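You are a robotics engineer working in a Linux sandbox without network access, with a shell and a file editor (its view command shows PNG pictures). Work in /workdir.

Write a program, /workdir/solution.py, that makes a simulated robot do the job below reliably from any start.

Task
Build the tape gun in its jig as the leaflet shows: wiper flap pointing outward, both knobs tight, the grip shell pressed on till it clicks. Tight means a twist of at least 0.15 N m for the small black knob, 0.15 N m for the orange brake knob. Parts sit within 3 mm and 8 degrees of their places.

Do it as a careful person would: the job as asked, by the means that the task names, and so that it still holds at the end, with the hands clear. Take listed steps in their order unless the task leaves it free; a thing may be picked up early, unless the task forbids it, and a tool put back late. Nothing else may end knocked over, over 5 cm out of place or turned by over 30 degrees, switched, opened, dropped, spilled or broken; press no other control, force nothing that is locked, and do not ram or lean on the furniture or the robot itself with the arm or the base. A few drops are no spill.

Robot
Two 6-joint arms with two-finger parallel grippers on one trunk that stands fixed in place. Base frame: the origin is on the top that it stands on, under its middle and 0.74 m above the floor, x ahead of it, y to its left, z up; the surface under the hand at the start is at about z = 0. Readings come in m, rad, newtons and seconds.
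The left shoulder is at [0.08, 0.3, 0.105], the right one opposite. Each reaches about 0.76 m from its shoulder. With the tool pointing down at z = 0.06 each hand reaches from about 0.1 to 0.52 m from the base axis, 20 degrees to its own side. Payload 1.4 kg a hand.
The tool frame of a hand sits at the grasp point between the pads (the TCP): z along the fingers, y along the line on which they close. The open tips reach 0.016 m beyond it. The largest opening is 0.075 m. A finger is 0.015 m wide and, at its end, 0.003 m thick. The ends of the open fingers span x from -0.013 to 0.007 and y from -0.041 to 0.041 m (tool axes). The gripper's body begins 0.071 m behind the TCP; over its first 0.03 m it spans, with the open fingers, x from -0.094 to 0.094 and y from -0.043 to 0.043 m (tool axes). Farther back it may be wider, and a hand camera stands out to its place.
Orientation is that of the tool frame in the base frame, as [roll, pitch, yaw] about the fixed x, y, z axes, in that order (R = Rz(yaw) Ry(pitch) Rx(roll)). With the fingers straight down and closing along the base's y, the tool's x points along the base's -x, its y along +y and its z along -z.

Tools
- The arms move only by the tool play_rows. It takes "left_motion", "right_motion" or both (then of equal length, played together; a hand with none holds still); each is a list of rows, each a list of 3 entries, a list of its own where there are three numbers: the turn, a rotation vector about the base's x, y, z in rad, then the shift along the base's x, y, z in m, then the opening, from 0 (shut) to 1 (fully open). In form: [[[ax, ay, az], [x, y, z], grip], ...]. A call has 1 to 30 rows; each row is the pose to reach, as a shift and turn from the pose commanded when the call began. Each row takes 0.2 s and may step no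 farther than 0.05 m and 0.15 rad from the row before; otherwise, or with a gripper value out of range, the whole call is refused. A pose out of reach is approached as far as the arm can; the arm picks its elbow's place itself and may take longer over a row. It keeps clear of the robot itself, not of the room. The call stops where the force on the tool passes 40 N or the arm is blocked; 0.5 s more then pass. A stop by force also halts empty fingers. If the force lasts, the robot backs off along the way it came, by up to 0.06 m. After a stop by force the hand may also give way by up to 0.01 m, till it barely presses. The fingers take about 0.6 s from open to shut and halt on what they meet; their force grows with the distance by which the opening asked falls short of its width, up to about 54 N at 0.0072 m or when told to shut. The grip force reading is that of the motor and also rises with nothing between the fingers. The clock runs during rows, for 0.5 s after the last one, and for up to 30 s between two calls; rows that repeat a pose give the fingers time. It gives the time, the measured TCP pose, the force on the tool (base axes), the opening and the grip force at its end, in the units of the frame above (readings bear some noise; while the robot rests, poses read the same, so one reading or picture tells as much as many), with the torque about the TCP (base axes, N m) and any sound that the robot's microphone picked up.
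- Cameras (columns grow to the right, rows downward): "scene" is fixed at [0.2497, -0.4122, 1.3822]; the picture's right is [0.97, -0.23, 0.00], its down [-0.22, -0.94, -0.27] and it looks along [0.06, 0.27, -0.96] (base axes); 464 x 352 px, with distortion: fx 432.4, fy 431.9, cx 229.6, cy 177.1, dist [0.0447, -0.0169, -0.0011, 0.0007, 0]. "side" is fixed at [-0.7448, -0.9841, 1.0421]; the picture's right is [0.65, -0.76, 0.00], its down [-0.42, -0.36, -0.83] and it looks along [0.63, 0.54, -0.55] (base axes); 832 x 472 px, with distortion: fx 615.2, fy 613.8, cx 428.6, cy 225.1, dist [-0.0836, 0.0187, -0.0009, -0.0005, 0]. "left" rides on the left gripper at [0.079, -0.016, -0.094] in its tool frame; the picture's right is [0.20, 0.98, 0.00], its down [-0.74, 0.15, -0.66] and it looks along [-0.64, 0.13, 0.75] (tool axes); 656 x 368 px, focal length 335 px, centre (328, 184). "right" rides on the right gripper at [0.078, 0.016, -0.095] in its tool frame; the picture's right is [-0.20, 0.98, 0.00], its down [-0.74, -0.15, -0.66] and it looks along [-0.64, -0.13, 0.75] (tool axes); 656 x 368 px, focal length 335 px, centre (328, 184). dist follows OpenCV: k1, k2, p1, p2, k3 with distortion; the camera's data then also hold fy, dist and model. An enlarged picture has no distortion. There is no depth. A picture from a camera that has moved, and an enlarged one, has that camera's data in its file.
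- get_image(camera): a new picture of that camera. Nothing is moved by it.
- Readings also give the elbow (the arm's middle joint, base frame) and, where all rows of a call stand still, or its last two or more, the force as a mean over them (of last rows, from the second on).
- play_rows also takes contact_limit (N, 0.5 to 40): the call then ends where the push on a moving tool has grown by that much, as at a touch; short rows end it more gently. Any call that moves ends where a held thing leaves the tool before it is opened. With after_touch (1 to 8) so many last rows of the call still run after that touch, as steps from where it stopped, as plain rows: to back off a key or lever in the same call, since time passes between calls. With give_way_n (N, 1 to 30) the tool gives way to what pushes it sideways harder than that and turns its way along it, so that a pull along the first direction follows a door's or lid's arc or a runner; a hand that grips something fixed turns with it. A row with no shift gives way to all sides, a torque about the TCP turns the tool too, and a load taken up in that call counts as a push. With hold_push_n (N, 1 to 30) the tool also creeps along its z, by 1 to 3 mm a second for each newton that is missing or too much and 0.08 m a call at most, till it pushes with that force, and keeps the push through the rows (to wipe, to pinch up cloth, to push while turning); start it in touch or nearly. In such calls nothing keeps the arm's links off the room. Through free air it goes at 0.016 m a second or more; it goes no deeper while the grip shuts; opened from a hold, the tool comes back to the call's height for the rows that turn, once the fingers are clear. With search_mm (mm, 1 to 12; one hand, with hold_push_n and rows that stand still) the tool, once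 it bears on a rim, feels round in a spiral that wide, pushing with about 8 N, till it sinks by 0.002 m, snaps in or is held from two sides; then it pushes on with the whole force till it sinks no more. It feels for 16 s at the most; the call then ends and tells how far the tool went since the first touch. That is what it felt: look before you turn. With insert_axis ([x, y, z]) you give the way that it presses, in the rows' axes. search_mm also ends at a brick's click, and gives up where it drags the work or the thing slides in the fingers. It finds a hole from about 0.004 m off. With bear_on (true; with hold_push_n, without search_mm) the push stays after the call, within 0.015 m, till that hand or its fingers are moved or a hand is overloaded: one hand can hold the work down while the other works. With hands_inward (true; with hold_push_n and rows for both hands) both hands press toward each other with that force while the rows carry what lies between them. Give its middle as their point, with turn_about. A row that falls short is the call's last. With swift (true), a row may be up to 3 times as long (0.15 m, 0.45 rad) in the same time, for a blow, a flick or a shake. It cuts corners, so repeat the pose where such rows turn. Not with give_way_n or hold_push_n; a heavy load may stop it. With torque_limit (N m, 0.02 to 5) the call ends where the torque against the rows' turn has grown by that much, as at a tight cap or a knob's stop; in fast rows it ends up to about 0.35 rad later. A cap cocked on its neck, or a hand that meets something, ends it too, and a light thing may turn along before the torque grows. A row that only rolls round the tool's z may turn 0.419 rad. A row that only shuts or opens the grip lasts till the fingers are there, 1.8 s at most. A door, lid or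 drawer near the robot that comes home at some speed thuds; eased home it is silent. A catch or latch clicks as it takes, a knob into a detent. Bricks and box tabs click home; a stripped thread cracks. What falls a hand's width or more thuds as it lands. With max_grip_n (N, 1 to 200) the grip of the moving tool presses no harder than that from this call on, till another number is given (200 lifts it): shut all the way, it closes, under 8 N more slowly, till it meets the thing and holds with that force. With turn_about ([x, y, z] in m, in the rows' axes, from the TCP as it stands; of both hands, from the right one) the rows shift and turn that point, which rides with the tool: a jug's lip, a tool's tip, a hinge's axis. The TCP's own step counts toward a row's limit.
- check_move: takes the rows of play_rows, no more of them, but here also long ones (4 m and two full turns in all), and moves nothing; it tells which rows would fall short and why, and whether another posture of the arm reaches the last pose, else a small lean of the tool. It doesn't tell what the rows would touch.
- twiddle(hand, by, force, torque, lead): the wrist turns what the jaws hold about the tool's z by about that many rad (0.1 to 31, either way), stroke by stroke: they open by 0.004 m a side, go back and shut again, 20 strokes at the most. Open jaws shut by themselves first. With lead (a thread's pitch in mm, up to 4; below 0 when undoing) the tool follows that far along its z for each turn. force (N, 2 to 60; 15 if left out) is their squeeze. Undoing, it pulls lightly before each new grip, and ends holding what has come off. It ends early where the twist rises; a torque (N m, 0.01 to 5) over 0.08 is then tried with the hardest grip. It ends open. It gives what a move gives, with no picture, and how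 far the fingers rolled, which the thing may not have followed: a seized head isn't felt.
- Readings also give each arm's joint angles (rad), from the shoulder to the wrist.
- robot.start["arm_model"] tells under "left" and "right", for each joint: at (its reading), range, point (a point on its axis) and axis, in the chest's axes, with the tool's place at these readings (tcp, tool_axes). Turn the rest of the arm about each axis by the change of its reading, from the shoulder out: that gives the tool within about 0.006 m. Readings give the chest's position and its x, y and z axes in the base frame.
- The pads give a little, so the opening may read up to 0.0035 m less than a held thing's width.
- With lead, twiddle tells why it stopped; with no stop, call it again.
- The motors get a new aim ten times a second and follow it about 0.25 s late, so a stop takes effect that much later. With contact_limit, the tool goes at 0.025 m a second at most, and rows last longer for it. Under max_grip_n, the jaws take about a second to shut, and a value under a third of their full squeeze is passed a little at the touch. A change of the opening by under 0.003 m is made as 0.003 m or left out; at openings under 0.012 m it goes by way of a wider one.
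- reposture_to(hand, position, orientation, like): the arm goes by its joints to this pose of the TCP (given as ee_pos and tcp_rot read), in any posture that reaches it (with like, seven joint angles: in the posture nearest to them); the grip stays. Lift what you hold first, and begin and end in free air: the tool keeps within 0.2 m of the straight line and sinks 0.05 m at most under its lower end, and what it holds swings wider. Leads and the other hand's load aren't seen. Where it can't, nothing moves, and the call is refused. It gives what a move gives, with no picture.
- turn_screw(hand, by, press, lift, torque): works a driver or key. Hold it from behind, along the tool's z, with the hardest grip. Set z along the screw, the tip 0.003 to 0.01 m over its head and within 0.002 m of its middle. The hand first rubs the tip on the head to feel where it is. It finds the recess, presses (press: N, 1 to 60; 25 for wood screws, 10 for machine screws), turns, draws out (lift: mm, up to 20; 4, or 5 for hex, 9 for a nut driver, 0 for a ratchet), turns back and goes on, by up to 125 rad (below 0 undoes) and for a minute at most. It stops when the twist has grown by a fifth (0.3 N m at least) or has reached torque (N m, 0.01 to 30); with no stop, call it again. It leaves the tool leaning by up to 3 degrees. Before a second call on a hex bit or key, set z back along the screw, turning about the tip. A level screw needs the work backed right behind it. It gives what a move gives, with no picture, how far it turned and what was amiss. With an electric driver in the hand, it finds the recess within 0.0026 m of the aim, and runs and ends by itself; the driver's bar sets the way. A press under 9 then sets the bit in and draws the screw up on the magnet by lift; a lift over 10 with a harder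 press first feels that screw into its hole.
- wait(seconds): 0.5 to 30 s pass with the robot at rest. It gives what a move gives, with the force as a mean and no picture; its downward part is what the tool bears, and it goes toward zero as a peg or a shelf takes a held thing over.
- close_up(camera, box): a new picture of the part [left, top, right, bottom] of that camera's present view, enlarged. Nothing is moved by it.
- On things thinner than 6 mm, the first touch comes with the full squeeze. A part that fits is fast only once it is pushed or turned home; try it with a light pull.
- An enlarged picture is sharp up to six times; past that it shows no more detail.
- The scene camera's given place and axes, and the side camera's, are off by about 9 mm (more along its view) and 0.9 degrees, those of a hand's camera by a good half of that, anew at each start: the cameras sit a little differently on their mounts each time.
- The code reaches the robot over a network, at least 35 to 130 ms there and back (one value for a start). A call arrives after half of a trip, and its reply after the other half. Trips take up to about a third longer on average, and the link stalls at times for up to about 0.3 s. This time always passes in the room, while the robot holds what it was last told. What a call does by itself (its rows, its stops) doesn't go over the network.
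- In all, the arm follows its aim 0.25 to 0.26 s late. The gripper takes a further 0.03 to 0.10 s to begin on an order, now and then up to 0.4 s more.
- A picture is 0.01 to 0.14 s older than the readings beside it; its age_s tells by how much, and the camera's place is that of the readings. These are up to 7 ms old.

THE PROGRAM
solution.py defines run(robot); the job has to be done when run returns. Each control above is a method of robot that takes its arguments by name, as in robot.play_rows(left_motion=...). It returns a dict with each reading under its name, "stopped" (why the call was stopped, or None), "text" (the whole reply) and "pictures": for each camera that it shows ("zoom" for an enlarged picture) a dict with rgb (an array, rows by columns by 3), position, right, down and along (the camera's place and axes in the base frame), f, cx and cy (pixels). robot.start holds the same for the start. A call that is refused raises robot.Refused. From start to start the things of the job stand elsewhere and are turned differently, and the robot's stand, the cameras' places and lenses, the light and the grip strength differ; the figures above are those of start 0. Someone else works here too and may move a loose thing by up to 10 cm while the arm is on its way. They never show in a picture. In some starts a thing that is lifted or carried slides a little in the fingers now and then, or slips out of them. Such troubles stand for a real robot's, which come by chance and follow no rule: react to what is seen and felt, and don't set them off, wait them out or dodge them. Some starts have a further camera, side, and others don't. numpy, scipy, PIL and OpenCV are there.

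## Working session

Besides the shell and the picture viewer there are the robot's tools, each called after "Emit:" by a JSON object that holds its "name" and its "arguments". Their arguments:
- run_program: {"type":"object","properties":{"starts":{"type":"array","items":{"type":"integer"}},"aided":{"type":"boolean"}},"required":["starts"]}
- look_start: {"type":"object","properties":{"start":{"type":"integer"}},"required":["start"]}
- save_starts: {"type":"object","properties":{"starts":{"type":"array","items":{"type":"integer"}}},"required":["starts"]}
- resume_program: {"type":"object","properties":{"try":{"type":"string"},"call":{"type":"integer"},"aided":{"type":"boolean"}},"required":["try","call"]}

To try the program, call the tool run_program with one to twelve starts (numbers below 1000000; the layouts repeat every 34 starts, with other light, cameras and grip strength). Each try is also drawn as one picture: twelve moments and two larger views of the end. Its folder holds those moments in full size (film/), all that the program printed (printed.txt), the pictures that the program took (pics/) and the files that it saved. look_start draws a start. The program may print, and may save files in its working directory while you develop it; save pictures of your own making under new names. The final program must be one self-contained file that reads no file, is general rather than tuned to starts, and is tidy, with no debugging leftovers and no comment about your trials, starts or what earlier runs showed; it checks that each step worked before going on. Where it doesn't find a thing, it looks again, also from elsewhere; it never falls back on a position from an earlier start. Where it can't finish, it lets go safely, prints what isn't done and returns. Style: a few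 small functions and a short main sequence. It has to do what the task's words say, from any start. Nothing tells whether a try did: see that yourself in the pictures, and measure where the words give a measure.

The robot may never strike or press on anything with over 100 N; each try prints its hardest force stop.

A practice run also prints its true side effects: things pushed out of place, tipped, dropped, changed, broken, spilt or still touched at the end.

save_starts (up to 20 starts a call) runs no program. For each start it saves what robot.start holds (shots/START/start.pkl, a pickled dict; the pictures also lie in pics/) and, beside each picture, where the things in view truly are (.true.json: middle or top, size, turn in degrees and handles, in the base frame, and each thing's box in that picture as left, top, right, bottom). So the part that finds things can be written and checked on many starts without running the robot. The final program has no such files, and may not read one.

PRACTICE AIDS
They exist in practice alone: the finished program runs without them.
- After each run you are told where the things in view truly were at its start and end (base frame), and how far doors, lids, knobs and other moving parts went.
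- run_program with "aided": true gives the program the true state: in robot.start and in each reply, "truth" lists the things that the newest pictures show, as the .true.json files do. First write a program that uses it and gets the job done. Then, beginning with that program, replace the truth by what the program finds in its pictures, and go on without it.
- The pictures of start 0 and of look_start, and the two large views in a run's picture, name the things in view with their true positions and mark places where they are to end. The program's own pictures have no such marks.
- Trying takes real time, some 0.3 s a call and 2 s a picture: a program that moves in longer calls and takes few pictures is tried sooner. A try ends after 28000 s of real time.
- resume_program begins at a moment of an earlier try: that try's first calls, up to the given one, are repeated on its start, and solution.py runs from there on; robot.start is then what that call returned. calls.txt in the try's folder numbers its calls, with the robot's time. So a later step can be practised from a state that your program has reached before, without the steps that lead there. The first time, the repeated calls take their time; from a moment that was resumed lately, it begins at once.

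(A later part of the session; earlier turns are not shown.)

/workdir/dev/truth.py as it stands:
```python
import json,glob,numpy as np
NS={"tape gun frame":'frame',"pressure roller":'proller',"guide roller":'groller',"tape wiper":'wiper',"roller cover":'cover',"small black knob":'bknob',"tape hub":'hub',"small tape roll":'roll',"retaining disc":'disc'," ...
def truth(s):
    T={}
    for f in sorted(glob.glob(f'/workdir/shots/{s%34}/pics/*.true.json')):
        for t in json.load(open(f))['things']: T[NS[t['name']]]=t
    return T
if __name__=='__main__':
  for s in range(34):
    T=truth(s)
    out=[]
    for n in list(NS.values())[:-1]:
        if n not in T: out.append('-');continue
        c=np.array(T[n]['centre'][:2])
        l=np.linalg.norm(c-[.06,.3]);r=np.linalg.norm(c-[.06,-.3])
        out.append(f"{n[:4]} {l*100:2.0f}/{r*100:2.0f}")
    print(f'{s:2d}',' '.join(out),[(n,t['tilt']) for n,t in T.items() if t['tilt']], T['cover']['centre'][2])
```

```bash
cd /workdir && cat src/g_survey.py src/z_main.py
```

```text
# ---------------------------------------------------------------- looking about

def scene_view(robot):
    """A top view of the table, put together from enlarged pictures of the scene camera."""
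    pictures = [robot.get_image(camera='scene')['pictures']['scene']]
    size = np.tile(pictures[0]['rgb'].shape[1::-1], 2)
    for u in 0, .32, .64:
        for v in 0, .32, .64:
            box = (np.array([u, v, u + .36, v + .36]) * size).round().astype(int).tolist()
            pictures.append(robot.close_up(camera='scene', box=box)['pictures']['zoom'])
    keep_scene(pictures)  #DEV
    return top_view(pictures)


def hand_view(arm):
    photo = arm.photo()
    (cx, cy), (right, down, along, position) = photo.centre + .5, arm.camera()[:3].T
    return top_view([dict(rgb=photo.rgb, f=photo.f, cx=cx, cy=cy, right=right, down=down, along=along, position=position)])


def find_leaflet(photo, codes, jig):
    """The pose of the leaflet's lower edge: the side of the largest white sheet that faces the jig."""
    outlines = lambda mask: cv2.findContours(mask, cv2.RETR_EXTERNAL, cv2.CHAIN_APPROX_NONE)[0]
    white = cv2.morphologyEx(np.uint8(codes == CODE['white']), cv2.MORPH_CLOSE, np.ones((9, 9)))
    white = cv2.drawContours(white, outlines(white), -1, 1, cv2.FILLED)
    core = cv2.morphologyEx(white, cv2.MORPH_OPEN, np.ones((61, 61)))
    sheet = max(outlines(white & cv2.dilate(core, np.ones((31, 31)))), key=cv2.contourArea, default=())
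    if len(sheet) < 600:
        return None
    points = apply(photo.T, at((sheet[:, 0] - photo.centre) / 1000, photo.T[2, 3]))
    best = 0, None
    for a in np.arange(-.5, .5, .005):
        T = jig @ turn(z=a)
        x, y, _ = apply(inv(T), points).T
        edge = abs(x - np.percentile(x, 8)) < .002
        best = max(best, (edge.sum(), T @ shift(x[edge].mean(), (y[edge].min() + y[edge].max()) / 2)), key=lambda b: b[0])
    note('leaflet', best[0])  #DEV
    return best[1] if best[0] > 300 else None


def blank_robot(cell, photo, codes):
    """Takes out the blobs where the robot stands, if they are large or run out of the picture; others may be parts."""
    rest = codes.copy()
    for shape in [arm.body() for arm in cell.arms] + [ROBOT]:
        blank(photo, rest, shape, np.eye(4), 'neutral', 30)
    outside = cv2.dilate(np.uint8(~photo.rgb.any(2)), np.ones((11, 11)), borderValue=1)
    _, labels, stats, _ = cv2.connectedComponentsWithStats(np.uint8(codes & CODE['neutral'] > 0) | outside)
    np.copyto(codes, rest, where=stats[labels, cv2.CC_STAT_AREA] > 4500)
    blank(photo, codes, Shape().block(rect(-400, -50, -1000, 1000), 0, 1), np.eye(4), 'any', 1)


def find_fixtures(cell, photo, codes):
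    """Finds the jig and the leaflet where they are not yet known."""
    if cell.jig is None:
        score, T = best_match(photo, codes, JIG, 'dark', spun([np.eye(4)], 60))
        note('jig', round(score, 2))  #DEV
        if score > .6:
            cell.jig = refined(photo, JIG, refined(photo, JIG, T).T).T
    if cell.jig is not None and cell.leaflet is None:
        cell.leaflet = find_leaflet(photo, codes, cell.jig)


def blank_fixtures(cell, photo, codes, sought):
    """Leaves only what the jig, the room and the parts that are not sought do not explain."""
    blank(photo, codes, JIG, cell.jig, 'neutral', 3)
    blank(photo, codes, REST, cell.jig, 'amber', 3)
    blank(photo, codes, Shape().block(rect(440, 900, -1000, 1000), 0, 1), cell.jig, 'any', 1)
    if cell.leaflet is not None:
        blank(photo, codes, STAND, cell.leaflet, 'any', 4)
    for part in cell.parts:
        if part.T is not None and part not in sought:
            blank(photo, codes, part.shape, part.T, 'any', 5)


def floor_under(cell, part, point):
    """The height at which a part rests near this point: on the rest, the jig's base or the table."""
    point = apply(inv(cell.jig), np.r_[point[:2], .004])[None]
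    return (.015 if part.name == 'cover' else .008) if REST.contains(point)[0] else .0115 * BASE.contains(point)[0]


def find_parts(cell, photo, codes, parts):
    """Looks for these parts, the clearest first; one that shows where it is known to be keeps its pose."""
    def search(part):
        doubt = lambda T: .25 * sum(np.linalg.norm(apply(T, part.skin.mean(0)) - p) < .02 for p in part.missed_at)
        lies = part.lies if part.upset or part.flips[1:] else part.upright
        return best_match(photo, codes, part.shape, part.colour, lies, lambda p: floor_under(cell, part, p), doubt)

    matches = {part: search(part) for part in parts}
    while matches:
        part = max(matches, key=lambda p: matches[p][0] - .3 * ('roller' in p.name))
        score, T = matches.pop(part)
        if score < (.55 if part.T is None else .7):
            continue
        T = max((refined(photo, part.shape, T @ guise) for guise in part.guises[:3]), key=lambda f: f.share).T
        if abs(T[2, 2]) < .5:  # What has toppled off the rest lies with its foot toward it.
            T = min((T @ over for over in part.flips), key=lambda T: distance(T, cell.jig @ shift(-.03, .224)))
        if part.T is None or np.linalg.norm(part.middle() - apply(T, part.skin.mean(0))) > .018:
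            note('found', part.name, round(score, 2), mm(T[:3, 3]), round(T[2, 2], 1))  #DEV
            part.T = T
        blank(photo, codes, part.shape, T, 'any', 2)
        matches.update({p: search(p) for p, (_, place) in matches.items()
                        if CODE[p.colour] & CODE[part.colour] or place is not None and distance(place, T) < .1})


def changed(photo, before):
    """Where two top views of the scene camera differ."""
    ratio = cv2.blur(np.log((photo.rgb + np.float32(12)) / (before.rgb + np.float32(12))), (3, 3))
    return abs(ratio - np.median(ratio[photo.rgb.any(2)][::9], axis=0)).max(2) > .3


def take_in(cell, photo, parts, before=None):
    """Finds these parts in a top view; also on the jig, where the view differs from the one before."""
    codes = colour_codes(photo.rgb)
    blank_robot(cell, photo, codes)
    find_fixtures(cell, photo, codes)
    if cell.jig is not None:
        new = 0 if before is None else codes * changed(photo, before)
        blank_fixtures(cell, photo, codes, parts)
        find_parts(cell, photo, codes | new, parts)


def survey(cell):
    """Brings the places of the loose parts up to date, with the arms parked in turn elsewhere while something is missing."""
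    loose = [part for part in cell.parts if not part.seated]
    upset = any(part.upset for part in loose)
    for parking in PARKINGS:
        for arm in cell.arms:
            park(cell, arm, parking)
        photo = scene_view(cell.robot)
        take_in(cell, photo, loose, cell.calm if upset else None)
        if not upset and parking == PARKINGS[0]:
            cell.calm = photo
        if cell.leaflet is not None and all(part.T is not None for part in loose):
            return
    if cell.leaflet is None:
        raise Trouble('the jig and its leaflet are not in view')


def viewpoints(cell, point, ranges):
    """Up to two arms and tool poses from which a hand camera looks at this point, from one of these ranges and from different sides."""
    arms, found = sorted(cell.arms, key=lambda arm: abs(np.linalg.norm(point - foot(arm.hand)) - .33)), []
    for far, tilt, swing, arm in product(ranges, (.1, .45, .8), (.6, -.6, 0, 1.3, -1.3, 1.9, -1.9), arms):
        out = point - foot(arm.hand)
        T = aimed(point, np.arctan2(out[1], out[0]) + swing, tilt)
        T[:3, 3] += point - apply(T @ arm.mount(), np.array([0, -.27 * far, far]))
        if len(found) < 2 and all(angle(T, other) > .8 for _, other in found) and cell.is_free(arm, T):
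            found.append((arm, T))
    return found


def search_by_hand(cell, parts):
    """Looks over the table with the hand cameras, from the robot outward, till these parts show."""
    for x, y in product((.15, .32, .49), np.linspace(-.63, .63, 8)):
        missing = [part for part in parts if part.T is None]
        for arm, T in viewpoints(cell, np.array([x, y, 0]), (.3, .25, .36))[:1] if missing else ():
            arm.jaws(JAWS)
            travel(cell, arm, T)
            take_in(cell, hand_view(arm), missing)


# ---------------------------------------------------------------- the job

def get_ready(cell):
    if cell.jig is not None: return  #DEV
    for arm in cell.arms:
        arm.play(arm.steps(arm.aim, raised(arm, arm.tool(), .19)))
        drive(cell, arm, waiting_pose(arm, arm.q[0], .24))
        park(cell, arm)
        measure_mount(arm)
    survey(cell)
    for arm in cell.arms:
        calibrate(cell, arm)
    search_by_hand(cell, cell.parts)
    checkpoint(cell, 'ready')  #DEV


def free_hands(cell):
    """Lays down what a hand still holds, and draws the fingers out of the work."""
    for arm in cell.arms:
        if arm.load:
            lay_aside(cell, arm)
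        elif not arm.parked and arm.tool()[2, 3] < .13:
            arm.aim = arm.q
            arm.jaws(arm.opening + .012)
            arm.withdraw(.02)


def locate(cell, part):
    """Finds out where and how the part lies now; one that has been upset may also be on its post."""
    survey(cell)
    seen = part.T
    if part.upset and (seen is None or np.linalg.norm((seen - cell.seat(part))[:2, 3]) < .04):
        check_post(cell, part)
        if part.T is not None:
            return
    part.T = seen
    search_by_hand(cell, [part])
    if part.T is None:
        part.missed_at = []
        raise Trouble('the %s is nowhere to be seen' % part.name)
    if part.upset:
        look_closer(cell, part)


def advance(cell, part, look_ahead):
    """Takes the next step with a part, or with a later one that it would hem in; tells whether the part is done."""
    if not part.seated:
        locate(cell, part)
    if not part.seated:
        later = cell.parts[cell.parts.index(part) + 1:] if look_ahead else []
        taken = next((other for other in later if hemmed_in(cell, other)), part)
        plan = pick(cell, taken)
        if plan.relay is not None:
            put_down(cell, plan.arm, plan.relay, plan.goal)
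            taken.upset = plan.relay[2, 2] < .9
            return False
        put_on(cell, plan.arm, plan.goal)
        checkpoint(cell, 'on ' + part.name)  #DEV
    if 'knob' in part.name:
        tighten(cell, part)
    if 'shell' in part.name:
        press_home(cell, part)
    return True


def install(cell, part):
    for attempt in range(15):
        try:
            cell.trying = None
            if attempt:
                free_hands(cell)
            if advance(cell, part, attempt < 2):
                return
        except Trouble as trouble:
            note('TROUBLE', trouble)  #DEV
            print('Trying anew, since %s.' % trouble)
            cell.failed += [cell.trying] if cell.trying else []
    raise Trouble('the %s is not fitted' % part.name)


def clear_away(cell):
    for step in [lambda: free_hands(cell)] + [lambda arm=arm: park(cell, arm) for arm in cell.arms]:
        try:
            step()
        except Trouble as trouble:
            print('While clearing away:', trouble)


def run(robot):
    robot = Logged(robot)  #DEV
    cell = Cell(robot)
    todo = list(cell.parts)
    try:
        todo = resumed(cell, todo)  #DEV
        get_ready(cell)
        while todo:
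            install(cell, todo[0])
            checkpoint(cell, 'done ' + todo[0].name)  #DEV
            todo.pop(0)
        print('The tape gun is built.')
    except Trouble as trouble:
        print('Stopped: %s. Not done: %s.' % (trouble, ', '.join(part.name for part in todo)))
    clear_away(cell)
```

```bash
cd /workdir && cat src/h_steps.py
```

```text
# ---------------------------------------------------------------- handling

def measure_part(cell, arm, part, photo, near):
    """The pose of a resting part as the hand camera shows it close to the pose near, or None if it is not there."""
    camera = arm.camera()
    covers, expected = cell.covers(arm, camera, part), inv(camera) @ near
    trust = resting(near, .004, .03) + weights(9, 9, 9, 9, 9, .001 if part.round else 9)
    starts = [photo.slide(part.shape, expected @ guise, 36, covers)[1] for guise in part.guises]
    rough = [fit([photo], part.shape, T, trust, WIDE[2:], covers) for T in starts]
    T = best_fit(rough).T
    zoom = arm.close_up(photo, apply(T, part.skin))
    found = polished(zoom, part.shape, [T, expected] + starts, trust, covers, part.guises)
    keep(part.name, zoom, part.shape, found, covers, d=(camera @ found.T - near)[:3, 3], z=(camera @ found.T)[:3, 2])  #DEV
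    in_jig = JIG.contains(apply(inv(cell.jig) @ camera @ found.T, part.skin), -.003).mean()
    return grounded(cell, arm, part, camera @ found.T) if found.share > .5 and found.count > 60 and in_jig < .04 else None


def likeliest_lie(cell, arm, part, photo, near):
    """Of all the ways in which the part may lie about the pose near, the one that agrees best with the photo."""
    camera, middle = arm.camera(), part.skin.mean(0)
    covers, floor = cell.covers(arm, camera, part), floor_under(cell, part, apply(near, middle))
    places = [shift(*apply(near - lie, middle)[:2], floor) @ lie for lie in part.lies]
    attempt = lambda view, T, place, span, reaches: fit(
        [view], part.shape, view.slide(part.shape, T, span, covers)[1], resting(place, .002, .03), reaches, covers)
    rough = [attempt(photo, inv(camera) @ place, place, 45, WIDE[2:]) for place in places]
    zoom = arm.close_up(photo, apply(best_fit(rough).T, part.skin))
    fine = [attempt(zoom, found.T, place, 24, WIDE[3:]) for found, place in zip(rough, places)]
    note('   lies', {z: max((round(f.share, 2), f.count) for f, p in zip(fine, places) if round(p[2, 2]) == z) for z in {round(p[2, 2]) for p in places}})  #DEV
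    return min((camera @ best_fit(fine).T @ over for over in part.flips), key=lambda T: angle(T, near) - 4 * T[2, 2])


def measure_load(arm, photo):
    """Measures how the part sits in the fingers, where it may have slid or swung."""
    part, held, _ = arm.load
    view, move, covers = inv(arm.mount()), adjoint(held), [arm.fingers()]
    trust = move.T @ weights(.003, .001, .003, .02, .06, .01) @ move + weights(9, 9, 9, 9, 9, .001 if part.round else 9)
    swung = [photo.slide(part.shape, view @ turn(y=a) @ held, 45, covers)[1] for a in (0, .15, -.15, .3, -.3, .5, -.5)]
    rough = [fit([photo], part.shape, T, trust, WIDE[2:], covers) for T in swung]
    zoom = arm.close_up(photo, np.vstack([apply(T, part.skin) for T in (view @ held, best_fit(rough).T)]))
    found = polished(zoom, part.shape, [view @ held] + [f.T for f in rough], trust, covers, [g for g in part.guises if g[0, 0] + g[1, 1] == 2])
    keep('held', zoom, part.shape, found, covers, d=untwist(inv(view) @ found.T @ inv(held)))  #DEV
    if found.share < .42:
        raise Trouble('the %s does not sit in the fingers as it should' % part.name)
    arm.load = arm.load._replace(T=inv(view) @ found.T)


def grounded(cell, arm, part, T):
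    """Corrects the arm's height by a part that it has seen at T on the bare table; gives the part's true pose."""
    points, camera = apply(T, part.skin), arm.camera()
    if abs(points[:, 2].min()) > .02 or any(floor_under(cell, part, p) for p in circle(*points[:, :2].mean(0), .04)):
        return T
    move = adjoint(pose(arm.tool()[:3, :3].T))
    arm.learn(shift(z=-points[:, 2].min()) @ camera, move @ np.diag([.01, .01, .0015, .03, .03, .03]) ** 2 @ move.T)
    return arm.camera() @ inv(camera) @ T


def inspect(cell, part, near, any_lie=False):
    """The pose of a part close to the pose near, as new viewpoints show it; None if it is not there."""
    part.T, found = near, None
    for arm, T in viewpoints(cell, part.middle(), (.185, .23, .29)):
        if found is None:
            arm.jaws(JAWS)
            travel(cell, arm, T)
            photo = arm.photo()
            sight_jig(cell, arm, photo, 20)
            found = measure_part(cell, arm, part, photo, likeliest_lie(cell, arm, part, photo, near) if any_lie else near)
    part.T = found
    return found


def like_pose(part, place, held, near):
    """The tool pose nearest to near that holds the part (at held in the tool) in one of its like poses at place."""
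    place = min((place @ over for over in part.flips), key=lambda T: -T[:3, 2] @ (near @ held)[:3, 2])
    if part.round:
        R = place[:3, :3].T @ near[:3, :3] @ held[:3, :3]
        return place @ turn(z=np.arctan2(R[1, 0] - R[0, 1], R[0, 0] + R[1, 1])) @ inv(held)
    return min((place @ spin @ inv(held) for spin in part.turns), key=lambda T: angle(T, near))


def missed(part, place):
    part.T, part.upset, part.missed_at = None, True, part.missed_at + [place]
    return Trouble('the %s is not where it was' % part.name)


def look_closer(cell, part):
    place = part.middle()
    if inspect(cell, part, part.T, part.upset) is None:
        raise missed(part, place)


def drag(cell, part):
    """Slides the part toward more room, with the shut fingertips lightly on its top."""
    arm, T, way = drag_plan(cell, part)
    cell.trying, part.upset = (arm, T), True
    note('drag', arm.hand, mm(T[:3, 3]), T[:3, 2], mm(way))  #DEV
    arm.jaws(0, max_grip_n=20)
    travel(cell, arm, shift(z=.025) @ T)
    arm.settle(shift(z=.006) @ T)
    arm.wiggle(shift(z=-.008) @ T, 0, 12)
    note('   on', mm((arm.tool() - T)[:3, 3]), arm.force)  #DEV
    arm.move(shift(*way - (0, 0, .008)) @ T, .004)
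    note('   dragged', mm((arm.tool() - T)[:3, 3]), arm.force)  #DEV
    arm.move(shift(z=.03) @ arm.tool())


def plan_for(cell, part):
    """A plan for the part, if need be after a closer look. Where there is none, the part is slid elsewhere."""
    for remedy in look_closer, drag:
        try:
            return make_plan(cell, part)
        except Trouble:
            remedy(cell, part)
    raise Trouble('the %s lay where no grasp could take it' % part.name)


def approach(cell, part):
    """Brings a hand over the part and measures it there; gives the plan and the tool pose for the grasp."""
    plan = None
    for _ in range(6):
        plan = plan or plan_for(cell, part)
        arm, cell.trying = plan.arm, (plan.arm, plan.source)
        note(part.name, arm.hand, 'cost %.1f' % plan.cost, 'relay' * (plan.relay is not None), plan.source[:3, 2], plan.goal[:3, 2])  #DEV
        arm.jaws(JAWS)
        travel(cell, arm, arm.tool(raised(arm, plan.source @ shift(z=-BACK), 0)))
        held, found = inv(plan.source) @ part.T, measure_part(cell, arm, part, arm.photo(), part.T)
        if found is None:
            raise missed(part, part.middle())
        part.T, T = found, like_pose(part, found, held, plan.source)
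        room = cell.relief(part).room(arm.placed(T, hand_points(arm.hand, gape(plan.grasp, .007))))
        if not room or min(arm.slack(T), arm.slack(shift(z=.008) @ T)) < .03 or angle(T, plan.source) > .6:
            plan = None
        elif distance(T @ held, plan.source @ held) > .012 or angle(T, plan.source) > .3:
            plan = plan._replace(source=T)
        else:
            return plan, T
    raise Trouble('there is no good way to the %s' % part.name)


def pick(cell, part):
    """Takes the part up; gives the plan for it."""
    plan, T = approach(cell, part)
    arm, grasp, part.upset = plan.arm, plan.grasp, True
    arm.jaws(gape(grasp, .007))
    arm.settle(T @ shift(z=-.022))
    arm.move(T, .005)
    arm.settle(T, .012, 12)
    arm.jaws(0, max_grip_n=200)
    note('   shut', mm(arm.opening), mm(untwist(inv(T) @ arm.tool())), arm.force)  #DEV
    if abs(arm.opening - grasp.width + .0015) > .004:
        raise Trouble('the fingers missed the %s' % part.name)
    arm.load, arm.heard = Load(part, inv(like_pose(part, part.T, inv(grasp.T), T)) @ part.T, arm.opening), ''
    on_post = np.linalg.norm((part.T - cell.seat(part))[:2, 3]) < .01 and part.T[2, 3] > part.seat[2, 3] - .004
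    lift = max(.015, on_post * (part.seat[2, 3] + part.rise + .01 - part.T[2, 3]))
    part.T, part.missed_at = None, []
    arm.play([raised(arm, T, T[2, 3] + z) for z in np.arange(.005, lift + .004, .005)])
    cell.trying = arm, plan.goal
    return plan


def let_go(arm, spare):
    """Opens the fingers, once they no longer pull or push, and draws them back."""
    arm.settle(arm.tool(), .012, 10)
    (part, held, width), arm.load = arm.load, None
    part.T = arm.tool() @ held
    arm.jaws(width + 2 * spare)
    arm.withdraw(BACK)


def put_down(cell, arm, place, near):
    """Stands the held part at place, with the tool about as at near."""
    part = arm.load.part
    travel(cell, arm, shift(z=.018) @ like_pose(part, place, arm.load.T, near))
    try:
        measure_load(arm, arm.photo())
    except Trouble:
        pass
    T = like_pose(part, place, arm.load.T, near)
    arm.settle(shift(z=.008) @ T)
    arm.wiggle(shift(z=-.005) @ T, 0, 16)
    note('   put', mm(untwist(inv(T) @ arm.tool())), arm.force)  #DEV
    let_go(arm, .007)
    part.T = place


def lay_aside(cell, arm):
    """Lays the held part on a free place of the table, upright if that can be."""
    part, held, width = arm.load
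    grasp, relief, ways = Grasp(inv(held), width, 0, False), cell.relief(), []
    for tried, spot in enumerate(free_spots(cell, part, arm.tool() @ held, [[arm]])):
        if ways and tried > 4:
            break
        for place in (shift(*spot) @ lie for lie in part.lies):
            way = best_way(cell, arm, part, grasp, place, relief, .001)
            ways += [(way.cost + 2 * (place[2, 2] < .9), place, way.T)] if way else []
    if not ways:
        raise Trouble('there is no room to lay the %s down' % part.name)
    _, place, T = min(ways, key=lambda way: way[0])
    cell.trying = arm, T
    put_down(cell, arm, place, T)


def align(cell, arm, near, nudge):
    """Brings the held part just over its post, or off it by nudge (beyond and beside it as the camera looks).

    Gives the tool's pose with the part seated."""
    part, (x, y) = arm.load.part, arm.camera()[:2, 2]
    aside = shift(*rot((0, 0, np.arctan2(y, x))) @ np.r_[nudge, 0])
    for k in range(5):
        photo = arm.photo()
        measure_load(arm, photo)
        sight_jig(cell, arm, photo, 0 if k else 20)
        seated = aside @ like_pose(part, cell.seat(part), arm.load.T, near)
        off, lowest = (arm.tool() @ arm.load.T - seated @ arm.load.T)[:2, 3], shift(z=part.perch + .001) @ seated
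        note('   off', mm(off), 'tool', mm(untwist(inv(shift(z=part.rise + .004) @ seated) @ arm.tool())))  #DEV
        if arm.slack(lowest) < 0 or not cell.relief().room(arm.placed(lowest, hand_points(arm.hand, arm.opening + .002))):
            raise Trouble('the %s has slid too far in the fingers' % part.name)
        if k and np.linalg.norm(off) < .0005 + .0002 * k and angle(seated, arm.tool()) < .015:
            break
        arm.settle(shift(z=part.rise + .004) @ seated)
    return seated


def lower(arm, seated, top, bottom):
    """Works the held part down its post from the height top to bottom; tells whether it got there."""
    offset = lambda: (arm.tool() @ arm.load.T - seated @ arm.load.T)[:3, 3]
    arm.wiggle(shift(z=max(top - .009, bottom - .005)) @ seated, .003, 20)
    note('   in', mm(offset()), arm.force)  #DEV
    for _ in range(12):
        before = offset()[2]
        if before < bottom + .0025 or np.linalg.norm(offset()[:2]) > .006:
            break
        for radius in 0, .004, .005:
            arm.wiggle(shift(z=max(before - (.007 if radius else .016), bottom - .006)) @ seated, radius, 30 if radius else 12)
            note('   down', radius, mm(offset()), arm.force)  #DEV
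            if offset()[2] < max(before - .004, bottom + .0025):
                break
        else:
            break
    return offset()[2] < bottom + .0035 and np.linalg.norm(offset()[:2]) < .0045


def sits(cell, part, T):
    """Whether the pose T is that of the part on its post, fastened or not."""
    if T is None:
        return False
    place = cell.seat(part)
    T = like_pose(part, T, np.eye(4), place)
    aside, up = np.linalg.norm((T - place)[:2, 3]), T[2, 3] - place[2, 3]
    note('   placed', mm([aside, up, angle(T, place)]), truth_of(part, cell))  #DEV
    askew = np.arccos(min(1, T[2, 2])) if 'knob' in part.name else angle(T, place)
    return aside < .003 and -.0035 < up < part.perch + .003 and askew < (.06 if 'shell' in part.name else .11)


def check_post(cell, part, found=None):
    """Marks the part as seated if it was found on its post, or shows there from elsewhere."""
    if sits(cell, part, found) or sits(cell, part, inspect(cell, part, cell.perch(part))):
        part.T, part.seated = cell.perch(part), True
    return part.seated


def put_on(cell, arm, near):
    """Slips the held part over its post and sees that it stays there."""
    part = arm.load.part
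    travel(cell, arm, shift(z=part.rise + .01) @ like_pose(part, cell.seat(part), arm.load.T, near))
    for nudge in [(0, 0), (0, 0), *circle(0, 0, .0018, 4)[[0, 2, 1, 3]]]:
        seated = align(cell, arm, near, nudge)
        if lower(arm, seated, part.rise, part.perch):
            break
        arm.move(shift(z=max(0, seated[2, 3] + part.rise + .01 - arm.tool()[2, 3])) @ arm.tool(), .005)
    else:
        raise Trouble('the %s does not go on' % part.name)
    let_go(arm, .004)
    photo = arm.photo()
    sight_jig(cell, arm, photo)
    if not check_post(cell, part, measure_part(cell, arm, part, photo, cell.perch(part))):
        raise Trouble('the %s does not sit on its post' % part.name)


# ---------------------------------------------------------------- fastening

STRIDE = .12


def knob_arc(cell, part):
    """The arm and the tool poses for the best clockwise stroke on a knob."""
    relief, best = cell.relief(part), (0, None, [])
    for arm in cell.arms:
        for grasp in part.holds:
            points, arc = hand_points(arm.hand, gape(grasp, .006)), []
            for a in np.arange(0, 11, STRIDE):
                T = shift(z=.0015) @ cell.seat(part) @ turn(z=-a) @ grasp.T
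                free = min(arm.slack(T), arm.slack(T @ shift(z=-.03))) > .08 and arm.joints(T)[2] < .75
                arc = (arc + [T])[-31:] if free and not cell.failures(arm, T) and relief.room(arm.placed(T, points)) else []
                best = max(best, (len(arc) / (1 + grasp.cost), arm, arc), key=lambda b: b[0])
    if len(best[2]) < 7:
        raise Trouble('there is no room to turn the %s' % part.name)
    return best[1:]


def stroke(arm, arc, end, width, pace):
    """Takes a new grip at the start of the arc and follows it to its pose number end; gives the turn made and whether the knob held."""
    here = lambda: min(range(len(arc)), key=lambda i: angle(arc[i], arm.tool()))
    arm.play(arm.straight(arc[here()]) + [arm.joints(T) for T in arc[here()::-1]])
    arm.settle(arc[0], .016, 10)
    arm.jaws(0, max_grip_n=40)
    if abs(arm.opening - width) > .004:
        raise Trouble('the fingers missed the knob')
    rows = [a @ twist(untwist(inv(a) @ b) * t) for a, b in zip(arc, arc[1:end + 1]) for t in np.arange(1, pace + 1) / pace]
    reply = arm.play([arm.joints(T) for T in rows], torque_limit=.25)
    made = here() * STRIDE
    note('   stroke %.2f' % made, mm(arm.opening), reply[arm.hand + '_moment'], arm.force)  #DEV
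    arm.jaws(width + .012)
    return made, 'torque' in (reply['stopped'] or '')


def tighten(cell, part):
    """Screws a knob down till it holds against a slow stroke with a new grip, and sees that it is down."""
    (arm, arc), width = knob_arc(cell, part), part.holds[0].width
    cell.trying = arm, arc[0]
    note('arc', arm.hand, len(arc), arc[0][:3, 2])  #DEV
    arm.jaws(width + .012)
    travel(cell, arm, arc[0] @ shift(z=-.03))
    sight_jig(cell, arm, arm.photo(), 20)
    arm.settle(arc[0] @ shift(z=-.02))
    arm.move(arc[0], .005)
    turned, holds = 0, 0
    while holds < 2:
        made, held = stroke(arm, arc, 6 if holds else len(arc) - 1, width, 4 if holds else 1)
        turned, holds = turned + max(made, .5), holds + 1 if held else 0
        if turned > 60:
            raise Trouble('the %s does not come tight' % part.name)
    arm.withdraw(.03)
    photo = arm.photo()
    sight_jig(cell, arm, photo)
    found = measure_part(cell, arm, part, photo, cell.seat(part))
    note('   tight after %.1f' % turned, found is not None and mm((found - cell.seat(part))[:3, 3]), truth_of(part, cell))  #DEV
    if (turned < 25) if found is None else (found[2, 3] > cell.seat(part)[2, 3] + .003):
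        raise Trouble('the %s sticks before it is down' % part.name)
    part.T = cell.seat(part)


def clicked(cell):
    return any('snap' in arm.heard or 'click' in arm.heard for arm in cell.arms)


def press(cell, arm, T):
    """Presses down at the tool pose T with shut fingers, harder and harder, till something clicks."""
    arm.jaws(0, max_grip_n=20)
    travel(cell, arm, shift(z=.025) @ T)
    sight_jig(cell, arm, arm.photo(), 20)
    arm.settle(shift(z=.008) @ T)
    for depth in np.arange(0, .11, .005):
        stopped = arm.move(shift(z=-depth) @ T, .002)['stopped']
        if stopped or clicked(cell) or arm.force[2] > 33 or np.linalg.norm((arm.tool() - T)[:2, 3]) > .008:
            break
    note('   pressed', mm(depth), mm(untwist(inv(T) @ arm.tool())), arm.force)  #DEV
    arm.move(shift(z=.025) @ T)


def press_home(cell, part):
    """Presses the shell in its middle, and if need be over each of its pins, till it clicks."""
    for y in 0, 25, -25:
        tips = [(arm, grasp, Way(grasp.cost, None)) for arm in cell.arms for grasp in grasps((0, y, 17), 0, 15, yaws=(0, 90))]
        found = cheapest(options(cell, part, cell.seat(part), cell.relief(part), .001, tips))
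        if found and not clicked(cell):
            press(cell, found[0], found[2].T[0])
    if not clicked(cell):
        part.seated = False
        raise Trouble('the %s does not click' % part.name)
```

```bash
cd /workdir && cat dev/harness.py dev/offline.py dev/ck.py dev/plans.py dev/t.py dev/x_drop.py; cat /tmp/rs | head -50
```

```text
# ---------------------------------------------------------------- dev harness
import json as _json, pickle as _pickle, os as _os, sys as _sys, time as _time, traceback as _tb
np.set_printoptions(precision=4, suppress=True, linewidth=170)
_sys.path.insert(0, '/workdir/dev')
from truth import NS
exec(open('/workdir/dev/drawing.py').read())
_log = open('log.txt', 'w'); _state = dict(n=0, k=0, truth={}, t0=_time.time())
def note(*a): print('[%d]' % _state['n'], *a, file=_log, flush=True)
def keep(tag, photo, shape, found, covers=(), **kw):
    _state['k'] += 1
    note('   fit', _state['k'], tag, 'share %.2f n %d' % (found.share, found.count), *['%s %s' % (k, (np.array(v) * 1000).round(1)) for k, v in kw.items()])
    _os.makedirs('fits', exist_ok=True)
    _pickle.dump(dict(tag=tag, png=cv2.imencode('.png', photo.rgb)[1], f=photo.f, centre=photo.centre, zoom=photo.zoom, T=found.T, share=found.share, covers=[(c.solids, T, g) for c, T, g in covers], kw=kw), open('fits/%03d.pkl' % _state['k'], 'wb'))
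    cv2.imwrite('fits/%03d.jpg' % _state['k'], draw(photo, shape, found.T, covers, k=1.5)[::-1, ::-1, ::-1])
class Logged:
    def __init__(s, robot):
        s.r = robot; s.start = robot.start; s.Refused = robot.Refused; s.f = open('log.jsonl', 'w'); s.w('start', {}, robot.start)
    def w(s, name, kw, r):
        for t in r.get('truth', []): _state['truth'][t['name']] = t
        d = {k: v for k, v in r.items() if k not in ('pictures', 'arm_model')}
        _state['last'] = d
        if 'left_opening' in d: _state['reading'] = d
        s.f.write(_json.dumps({'n': _state['n'], 'call': name, 'kw': kw, 'r': d}, default=lambda o: o.tolist() if hasattr(o, 'tolist') else str(o)) + '\n'); s.f.flush()
    def __getattr__(s, name):
        def f(**kw):
            _state['n'] += 1
            r = getattr(s.r, name)(**kw); s.w(name, kw, r); return r
        return f
def _start():
    return _os.getcwd().split('start')[-1].split('_')[0]
def checkpoint(cell, tag):
    d = dict(n=_state['n'], arms=[{k: v for k, v in a.__dict__.items() if k not in ('robot', 'load')} for a in cell.arms],
             loads=[a.load and (a.load[0].name,) + tuple(a.load[1:]) for a in cell.arms],
             parts=[(p.T, p.seated) for p in cell.parts], cell={k: v for k, v in cell.__dict__.items() if k not in ('robot', 'arms', 'parts', 'failed', 'trying', 'calm')}, extra=[(p.upset, p.missed_at) for p in cell.parts], failed=[(a.hand, T) for a, T in cell.failed])
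    _pickle.dump(d, open('ck_%s.pkl' % tag.replace(' ', '_'), 'wb')); note('checkpoint', tag, 'real %.0f' % (_time.time() - _state['t0']))
def restore(cell, path):
    d = _pickle.load(open(path, 'rb')); _state['n'] = d['n']; cell.__dict__.update(d['cell'])
    cell.failed = [(cell.arms[h == 'right'], T) for h, T in d.get('failed', [])]
    for p, e in zip(cell.parts, d.get('extra', [])): p.upset, p.missed_at = bool(e[0]) and not p.seated, e[1]
    for p, (T, s) in zip(cell.parts, d['parts']): p.T, p.seated = T, s
    for a, v, l in zip(cell.arms, d['arms'], d['loads']):
        a.rests = 0; a.parked = False; a.offsets = []; a.__dict__.update(v); a.load = l and Load([p for p in cell.parts if p.name == l[0]][0], *l[1:])
def from_truth(cell):
    from truth import truth
    T = truth(int(_start()))
    cell.jig = true_pose(T['frame']); cell.leaflet = true_pose(T['leaflet']) if 'leaflet' in T else None
    for p in cell.parts: p.T = true_pose(T[NS[TN[p.name]]])
def mm(x): return (np.array(x) * 1000).round(1)
def truth_of(part, cell):
    t = _state['truth'].get(TN[part.name])
    if t is None: return ''
    f = _state['truth'].get('tape gun frame')
    return 'true %s yaw %s tilt %s' % (mm((inv(true_pose(f)) @ true_pose(t) - part.seat)[:3, 3]), t['yaw'], t['tilt']) if f else ''
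def said(r): return [l for l in r['text'].split('\n') if not l.startswith(('left_', 'right_', 'chest'))]
def keep_scene(pictures):
    _state['scenes'] = _state.get('scenes', 0) + 1
    ps = [dict({k: v for k, v in p.items() if k != 'rgb'}, png=cv2.imencode('.png', p['rgb'])[1]) for p in pictures]
    _pickle.dump(dict(tiles=ps, last=_state['last'], reading=_state.get('reading')), open('scene%d.pkl' % _state['scenes'], 'wb'))
RESUME = None
def resumed(cell, todo):
    if not RESUME: return todo
    restore(cell, RESUME)
    for a in cell.arms: a.read(cell.robot.start) if a.hand + '_opening' in cell.robot.start else None
    k = sum(p.seated for p in cell.parts)
    return todo[k if 'ck_on' not in RESUME else k - 1:]
exec(open('/workdir/dev/lib.py').read())
class Fake:
    def __init__(s,st): s.start=pickle.load(open(f'/workdir/shots/{st if st<40 else st%34}/start.pkl','rb'))
def fake_cell(st):
    cell=Cell(Fake(st));T=truth(st)
    cell.jig=true_pose(T['frame']) if 'frame' in T else shift(.396,.192)@turn(z=-np.pi/4)
    cell.leaflet=true_pose(T['leaflet']) if 'leaflet' in T else None
    for p in cell.parts: p.T=true_pose(T[NS[TN[p.name]]])
    w=cell.parts[2]
    if abs(w.T[2,2])<.5: w.T=min((w.T@o for o in w.flips),key=lambda T:distance(T,cell.jig@shift(-.03,.224)))
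    return cell
def load_scene(run,k=1):
    d=pickle.load(open(run+'/scene%d.pkl'%k,'rb'))
    for p in d['tiles']: p['rgb']=cv2.imdecode(p['png'],1)
    f=Fake.__new__(Fake);f.start=d['reading']
    return top_view(d['tiles']),Cell(f)
def shot_scene(st):
    c=fake_cell(st);p=dict(c.robot.start['pictures']['scene'])
    K=np.array([[p['f'],0,p['cx']-.5],[0,p['fy'],p['cy']-.5],[0,0,1]]);K2=K.copy();K2[1,1]=p['f']
    p['rgb']=cv2.undistort(p['rgb'],K,np.array(p['dist']),None,K2)
    return top_view([p]),[a.q for a in c.arms]
def mkphoto(d):
    p=Photo(dict(rgb=cv2.imdecode(d['png'],1),f=d['f'],cx=d['centre'][0]+.5,cy=d['centre'][1]+.5,right=(1,0,0),down=(0,1,0),along=(0,0,1),position=(0,0,0)));p.zoom=d['zoom'];return p
def hovers(name=None):
    for f in sorted(glob.glob('/workdir/runs/025_*/hover.pkl')):
        for h in pickle.load(open(f,'rb')):
            if name in (None,h['name']): h['run']=f.split('/')[-2];yield h
lut=np.zeros((256,3),np.uint8)
for k,v in {0:(120,100,70),1:(200,170,100),2:(255,255,0),4:(255,128,0),8:(255,0,0),16:(0,200,100),32:(255,255,255),64:(128,128,140),128:(0,0,0)}.items(): lut[k]=v
def saved_fits(pattern='029_*',tags=None):
    for run in sorted(glob.glob('/workdir/runs/'+pattern)):
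        last=None
        for f in sorted(glob.glob(run+'/fits/*.pkl')):
            d=pickle.load(open(f,'rb'))
            if d['tag'] not in('jig','held'): last=d['tag']
            d['part']=last;d['id']=run.split('start')[1]+':'+str(int(f[-7:-4]))
            if d['tag']!='jig' and (tags is None or last in tags):
                cs=[]
                for solids,T,g in d['covers']:
                    s=Shape()
                    for c in solids: s.hull(c*1000)
                    cs.append((s,T,g))
                d['covers']=cs;yield d
def replays(pattern='029_*',tags=None):
    """saved fits together with their base photo"""
    logs={}
    for d in saved_fits(pattern,tags):
        st,k=d['id'].split(':');run=glob.glob('/workdir/runs/'+pattern.split('_')[0]+'_start'+st)[0]
        if run not in logs:
            import re
            logs[run]=(loadlog(run),{int(m[2]):int(m[1]) for m in re.finditer(r'\[(\d+)\]\s+fit (\d+)',open(run+'/log.txt').read())})
        log,ns=logs[run];n=ns[int(k)]
        e=[e for e in log if e['call']=='get_image' and e['n']<=n and e['kw']['camera']!='scene'][-1]
        d['photo']=Photo(loadpic(e['file']));d['zoomed']=mkphoto(d)
        if d['tag']=='held':
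            d['view']=d['covers'][0][1];d['held']=inv(twist(np.array(d['kw']['d'])))@inv(d['view'])@d['T']
        yield d
exec(open('/workdir/dev/offline.py').read())
def from_ck(path):
    st=int(path.split('start')[1].split('/')[0]);cell=Cell(Fake(st));d=pickle.load(open(path,'rb'));cell.__dict__.update(d['cell'])
    for p,(T,s) in zip(cell.parts,d['parts']): p.T,p.seated=T,s
    for a,v in zip(cell.arms,d['arms']): a.__dict__.update(v)
    return cell
exec(open('/workdir/dev/offline.py').read())
import time
for st in map(int,sys.argv[1:]):
    cell=fake_cell(st);out=[];t=time.time()
    for part in cell.parts:
        if abs(part.T[2,2])<.5 and st!=13: part.T[2,3]=.008
    for i,part in enumerate(cell.parts):
        s=''
        for o in cell.parts[i+1:]:
            if hemmed_in(cell,o):
                try: p=make_plan(cell,o);o.T=p.relay;s+='[%s %.1f]'%(o.name,p.cost)
                except Trouble: s+='[%s NONE]'%o.name
        try:
            for k in range(4):
                p=make_plan(cell,part);s+='%s%.1f'%(p.arm.hand[0],p.cost)
                if p.relay is None: break
                part.T=p.relay;s+='>'
        except Trouble as e: s+='NONE:'+part.name
        part.T=cell.seat(part);part.seated=True
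        if 'knob' in part.name:
            try: arm,arc=knob_arc(cell,part);s+='(%s%d %.0f°)'%(arm.hand[0],len(arc),np.degrees(np.arccos(-arc[0][2,2])))
            except Trouble: s+='(NOARC)'
        out.append(s)
    print(st,' '.join(out),'%.0fs'%(time.time()-t),flush=True)
exec(open('/workdir/dev/offline.py').read())
import time
ims=[];sc={}
def note(*a):
    if a[0]=='found': sc[a[1]]=a[2]
    else: sc[a[0]]=a[1]
for run in (sys.argv[1:] or sorted(glob.glob('runs/025*'))):
    st=int(run.split('start')[1].strip('/'));sc={}
    ph,cell=load_scene(run);t=time.time();codes=colour_codes(ph.rgb)
    blank_robot(cell,ph,codes);find_fixtures(cell,ph,codes);blank_fixtures(cell,ph,codes,cell.parts);t1=time.time()
    find_parts(cell,ph,codes,cell.parts)
    tr=fake_cell(st)
    f=lambda A,B: None if A is None or B is None else (untwist(inv(A)@B)[[0,1,5]]*1000).round()
    print(st,'%.2f'%sc['jig'],sc.get('leaflet'),f(None if tr.leaflet is None else inv(tr.jig)@tr.leaflet,None if cell.leaflet is None else inv(cell.jig)@cell.leaflet),'%.0f %.0f s'%(t1-t,time.time()-t1),end=' | ')
    for p,q in zip(cell.parts,tr.parts):
        if p.T is None: print(p.name,'MISSING',end='; ');continue
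        d=np.linalg.norm(apply(inv(cell.jig),p.middle())-apply(inv(tr.jig),q.middle()))*1000
        a=min(angle(inv(cell.jig)@p.T@s,inv(tr.jig)@q.T) for s in p.turns)
        print('%.2f %.0f%s'%(sc[p.name],d,' %s %.0f°'%(p.name,np.degrees(a)) if a>.14 and 'knob' not in p.name else ''),end='; ')
    print('left:',[(p.name[:9],round(float(s),2)) for p in cell.parts for s in [best_match(ph,codes,p.shape,p.colour,p.lies)[0]] if s>.35])
# practice only: lets each part fall once, turned at random, to exercise the recovery
_pick=pick;_dropped=set();_rng=np.random.default_rng(int(_start()))
def pick(cell,part):
    plan=_pick(cell,part)
    if part.name in _dropped or (part.name=='wiper' and plan.relay is not None): return plan
    _dropped.add(part.name);arm=plan.arm
    spots=free_spots(cell,part,arm.tool()@arm.load.T,[[arm]])[:14]
    pts=hand_points(arm.hand,JAWS);relief=cell.relief()
    for k in range(3000):
        p=spots[_rng.integers(len(spots))]
        T=aimed(p+(0,0,_rng.uniform(.05,.1)),_rng.uniform(0,7),_rng.uniform(-1.4,1.4),_rng.uniform(-.7,.7))
        pl=arm.placed(T,pts)
        if (T@arm.load.T)[2,2]<_rng.uniform(.1,.5) and arm.slack(T)>.1 and pl[:,2].min()>.02 and relief.room(pl)==4: break
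    else: return plan
    travel(cell,arm,T);note('DROP',part.name,mm(T[:3,3]),(T@arm.load.T)[2,:3])
    arm.load=None;arm.jaws(JAWS);arm.play([raised(arm,T,T[2,3]+z) for z in (.01,.02,.03,.04,.05)]);cell.trying=None
    raise Trouble('the %s was dropped for practice'%part.name)
runs/025_start35
runs/025_start36
runs/025_start38
runs/025_start40
runs/025_start47
runs/025_start51
runs/025_start52
runs/025_start54
runs/025_start62
runs/025_start67
runs/029_start68
runs/029_start73
runs/029_start74
runs/029_start80
runs/029_start81
runs/029_start85
runs/030_start105
runs/030_start106
runs/030_start108
runs/030_start111
runs/030_start114
runs/030_start115
runs/030_start118
runs/030_start119
runs/030_start120
runs/030_start122
runs/030_start125
runs/030_start133
```

```bash
cd /workdir && cat dev/lib.py | head -40; (timeout 560 python3 dev/plans.py 12 6 13 16 20 4 17 23 > /tmp/p1.txt 2>&1 &) ; timeout 560 python3 dev/t.py $(head -12 /tmp/rs) 2>&1 | cut -c1-260; cat /tmp/p1.txt
```

```text
import sys,glob;sys.path.insert(0,'/workdir/dev')
from util import *
from truth import truth,NS
def note(*a): print(*a)
def keep(*a,**k): pass
def mm(x): return (np.array(x)*1000).round(1)
for _f in sorted(glob.glob('/workdir/src/[a-y]_*.py')): exec(compile(open(_f).read(),_f,'exec'))
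exec(open('/workdir/dev/drawing.py').read())
35 0.93 422 [ 3.  4. -0.] 9 2 s | 0.94 1; 1.00 2; 0.91 1; 0.90 2; 0.85 1; 0.97 1; 1.00 3; 0.95 1; 0.95 1; 0.74 3; left: []
36 0.96 423 None 12 2 s | 0.92 2; 0.99 1; 0.89 1; 0.90 1; 0.81 1; 0.97 1; 0.74 2; 0.99 1; 0.92 1; 0.88 2; left: []
38 0.93 423 [ 3.  0. -0.] 11 2 s | 0.95 0; 1.00 1; 0.87 0; 0.89 1; 0.82 1; 0.99 0; 0.79 1; 0.92 1; 0.91 0; 0.91 1; left: []
40 0.91 429 [ 6. -0.  0.] 9 3 s | 0.93 2; 0.97 3; 0.82 2; 0.89 4; 0.74 2; 0.99 1; 0.96 5; 0.98 2; 0.86 2; 0.92 5; left: []
47 0.84 426 [ 5. -1. -8.] 5 3 s | 0.94 0; 0.99 2; 0.90 1 wiper 12°; 0.91 1; 0.83 1; 0.98 1; 0.94 1; 0.96 2; 0.90 2; 0.75 1; left: []
51 0.90 421 [2. 1. 8.] 7 2 s | 0.88 2; 1.00 2; 0.92 3; 0.90 2; 0.78 3; 0.96 2; 0.98 1; 0.96 1; 0.96 3; 0.87 1; left: []
52 0.95 423 None 11 2 s | pressure roller MISSING; 0.98 2; 0.89 1; 0.90 2; 0.76 0; 0.97 1; 1.00 1; 0.99 1; 0.93 0; 0.79 3; left: []
54 0.87 426 [ 2. -3.  5.] 11 2 s | 0.90 1; 0.99 2; 0.70 0; 0.91 1; 0.80 1; 0.96 2; 0.99 2; 0.95 2; 0.93 1; 0.86 1; left: []
62 0.92 424 [ 3. -1. -5.] 8 2 s | 0.93 1; 0.99 1; 0.94 0; 0.91 1; 0.84 1; 0.98 1; 0.99 2; 0.98 1; 0.93 1; 0.88 1; left: []
67 0.79 426 None 9 3 s | 0.96 2; 0.98 1; 0.96 2; 0.93 1; 0.71 0; 0.96 2; 0.96 4; 0.94 4; 0.90 3; 0.82 2; left: []
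68 0.88 414 [ -2.  -4. -15.] 2 2 s | 0.89 9; 1.00 7; 0.92 7; 0.90 3; 0.85 4; 0.94 5; 0.98 4; 0.93 7; 0.96 5; 0.83 3; left: []
73 0.82 431 [ 8. -0. -5.] 7 2 s | 0.97 1; 0.97 3; 0.97 5; 0.89 3; 0.78 3; 0.98 4; 0.96 5; 1.00 5; 0.83 2; 0.88 4; left: []
12 l3.3 l5.4>l0.4 l1.3 l1.8 l2.2(l29 10°) l0.5 l1.0 l1.1 l0.7(l23 20°) r1.6 8s
6 r0.4 r1.5 r4.4>r5.8>r0.9 r1.5 r1.3(r31 0°) r0.3 r0.3 r1.5 l1.5(r28 10°) r1.0 8s
13 l0.5 l0.4 l6.2>l6.6>l1.5 l2.8>l1.1 r1.3(l31 0°) l0.4 l0.4 l2.8 r1.4(l25 10°) r0.9 14s
16 r1.0 r1.9 r5.1>r6.1>r0.9 r1.4 l1.3(r31 0°) r0.4 r1.3 r2.3 r0.5(r24 10°) r1.2 10s
20 l0.5 l0.7 l2.3 l1.9 l2.5(l31 0°) l2.0 l2.4 l0.8 l0.3(l31 0°) r1.2 4s
4 r0.5 r0.3 r0.9 r1.5 r0.8(r31 0°) r0.5 r3.7 r1.0 r0.3(r28 10°) r4.6>r1.0 12s
17 [grip shell 2.8]l1.0 r1.5 r1.5 r1.5 r1.1(r31 0°) r0.2 r0.3 r0.8 r0.3(r28 10°) r1.0 10s
23 l1.2 r1.2 l1.0 l2.9>l1.2 l0.8(l31 0°) l0.2 r1.4 r3.8 l1.3(l25 10°) r2.4 8s
```

```bash
cd /workdir && ls runs/035_start150 runs/035_start151 | head -60; for s in 150 151 155 157; do echo == $s; grep -n "TROUBLE\|DROP\|found" runs/035_start$s/log.txt | tail -8 | cut -c1-150; done
```

```text
runs/035_start150:
calls.txt
ck_done_guide_roller.pkl
ck_done_pressure_roller.pkl
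ck_done_wiper.pkl
ck_on_guide_roller.pkl
ck_on_pressure_roller.pkl
ck_on_wiper.pkl
ck_ready.pkl
film
film.png
fits
log.jsonl
log.txt
pics
printed.txt
scene1.pkl
scene10.pkl
scene11.pkl
scene12.pkl
scene13.pkl
scene14.pkl
scene15.pkl
scene16.pkl
scene17.pkl
scene18.pkl
scene19.pkl
scene2.pkl
scene20.pkl
scene21.pkl
scene22.pkl
scene23.pkl
scene3.pkl
scene4.pkl
scene5.pkl
scene6.pkl
scene7.pkl
scene8.pkl
scene9.pkl
solution.py

runs/035_start151:
calls.txt
ck_done_guide_roller.pkl
ck_done_pressure_roller.pkl
ck_done_wiper.pkl
ck_on_guide_roller.pkl
ck_on_pressure_roller.pkl
ck_on_wiper.pkl
ck_ready.pkl
film
film.png
fits
log.jsonl
log.txt
pics
printed.txt
scene1.pkl
scene10.pkl
scene11.pkl
== 150
200:[567] TROUBLE no grasp takes the cover to its place
207:[594] TROUBLE no grasp takes the cover to its place
214:[621] TROUBLE no grasp takes the cover to its place
221:[648] TROUBLE no grasp takes the cover to its place
228:[675] TROUBLE no grasp takes the cover to its place
235:[702] TROUBLE no grasp takes the cover to its place
242:[729] TROUBLE no grasp takes the cover to its place
249:[756] TROUBLE no grasp takes the cover to its place
== 151
193:[605] TROUBLE no grasp takes the cover to its place
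200:[630] TROUBLE no grasp takes the cover to its place
207:[655] TROUBLE no grasp takes the cover to its place
214:[680] TROUBLE no grasp takes the cover to its place
221:[705] TROUBLE no grasp takes the cover to its place
228:[730] TROUBLE no grasp takes the cover to its place
235:[755] TROUBLE no grasp takes the cover to its place
242:[780] TROUBLE no grasp takes the cover to its place
== 155
246:[698] TROUBLE the black knob is not where it was
251:[849] TROUBLE the black knob is nowhere to be seen
252:[860] found black knob 0.65 [494.  191.9   0. ] 1.0
263:[880] TROUBLE the black knob is not where it was
268:[1031] TROUBLE the black knob is nowhere to be seen
269:[1042] found black knob 0.66 [494.  191.9   0. ] 1.0
283:[1066] TROUBLE no grasp takes the black knob to its place
291:[1095] TROUBLE the black knob is not where it was
== 157
150:[394] TROUBLE no grasp takes the wiper to its place
157:[417] TROUBLE no grasp takes the wiper to its place
164:[440] TROUBLE no grasp takes the wiper to its place
171:[463] TROUBLE no grasp takes the wiper to its place
178:[486] TROUBLE no grasp takes the wiper to its place
185:[509] TROUBLE no grasp takes the wiper to its place
192:[532] TROUBLE no grasp takes the wiper to its place
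199:[555] TROUBLE no grasp takes the wiper to its place
```

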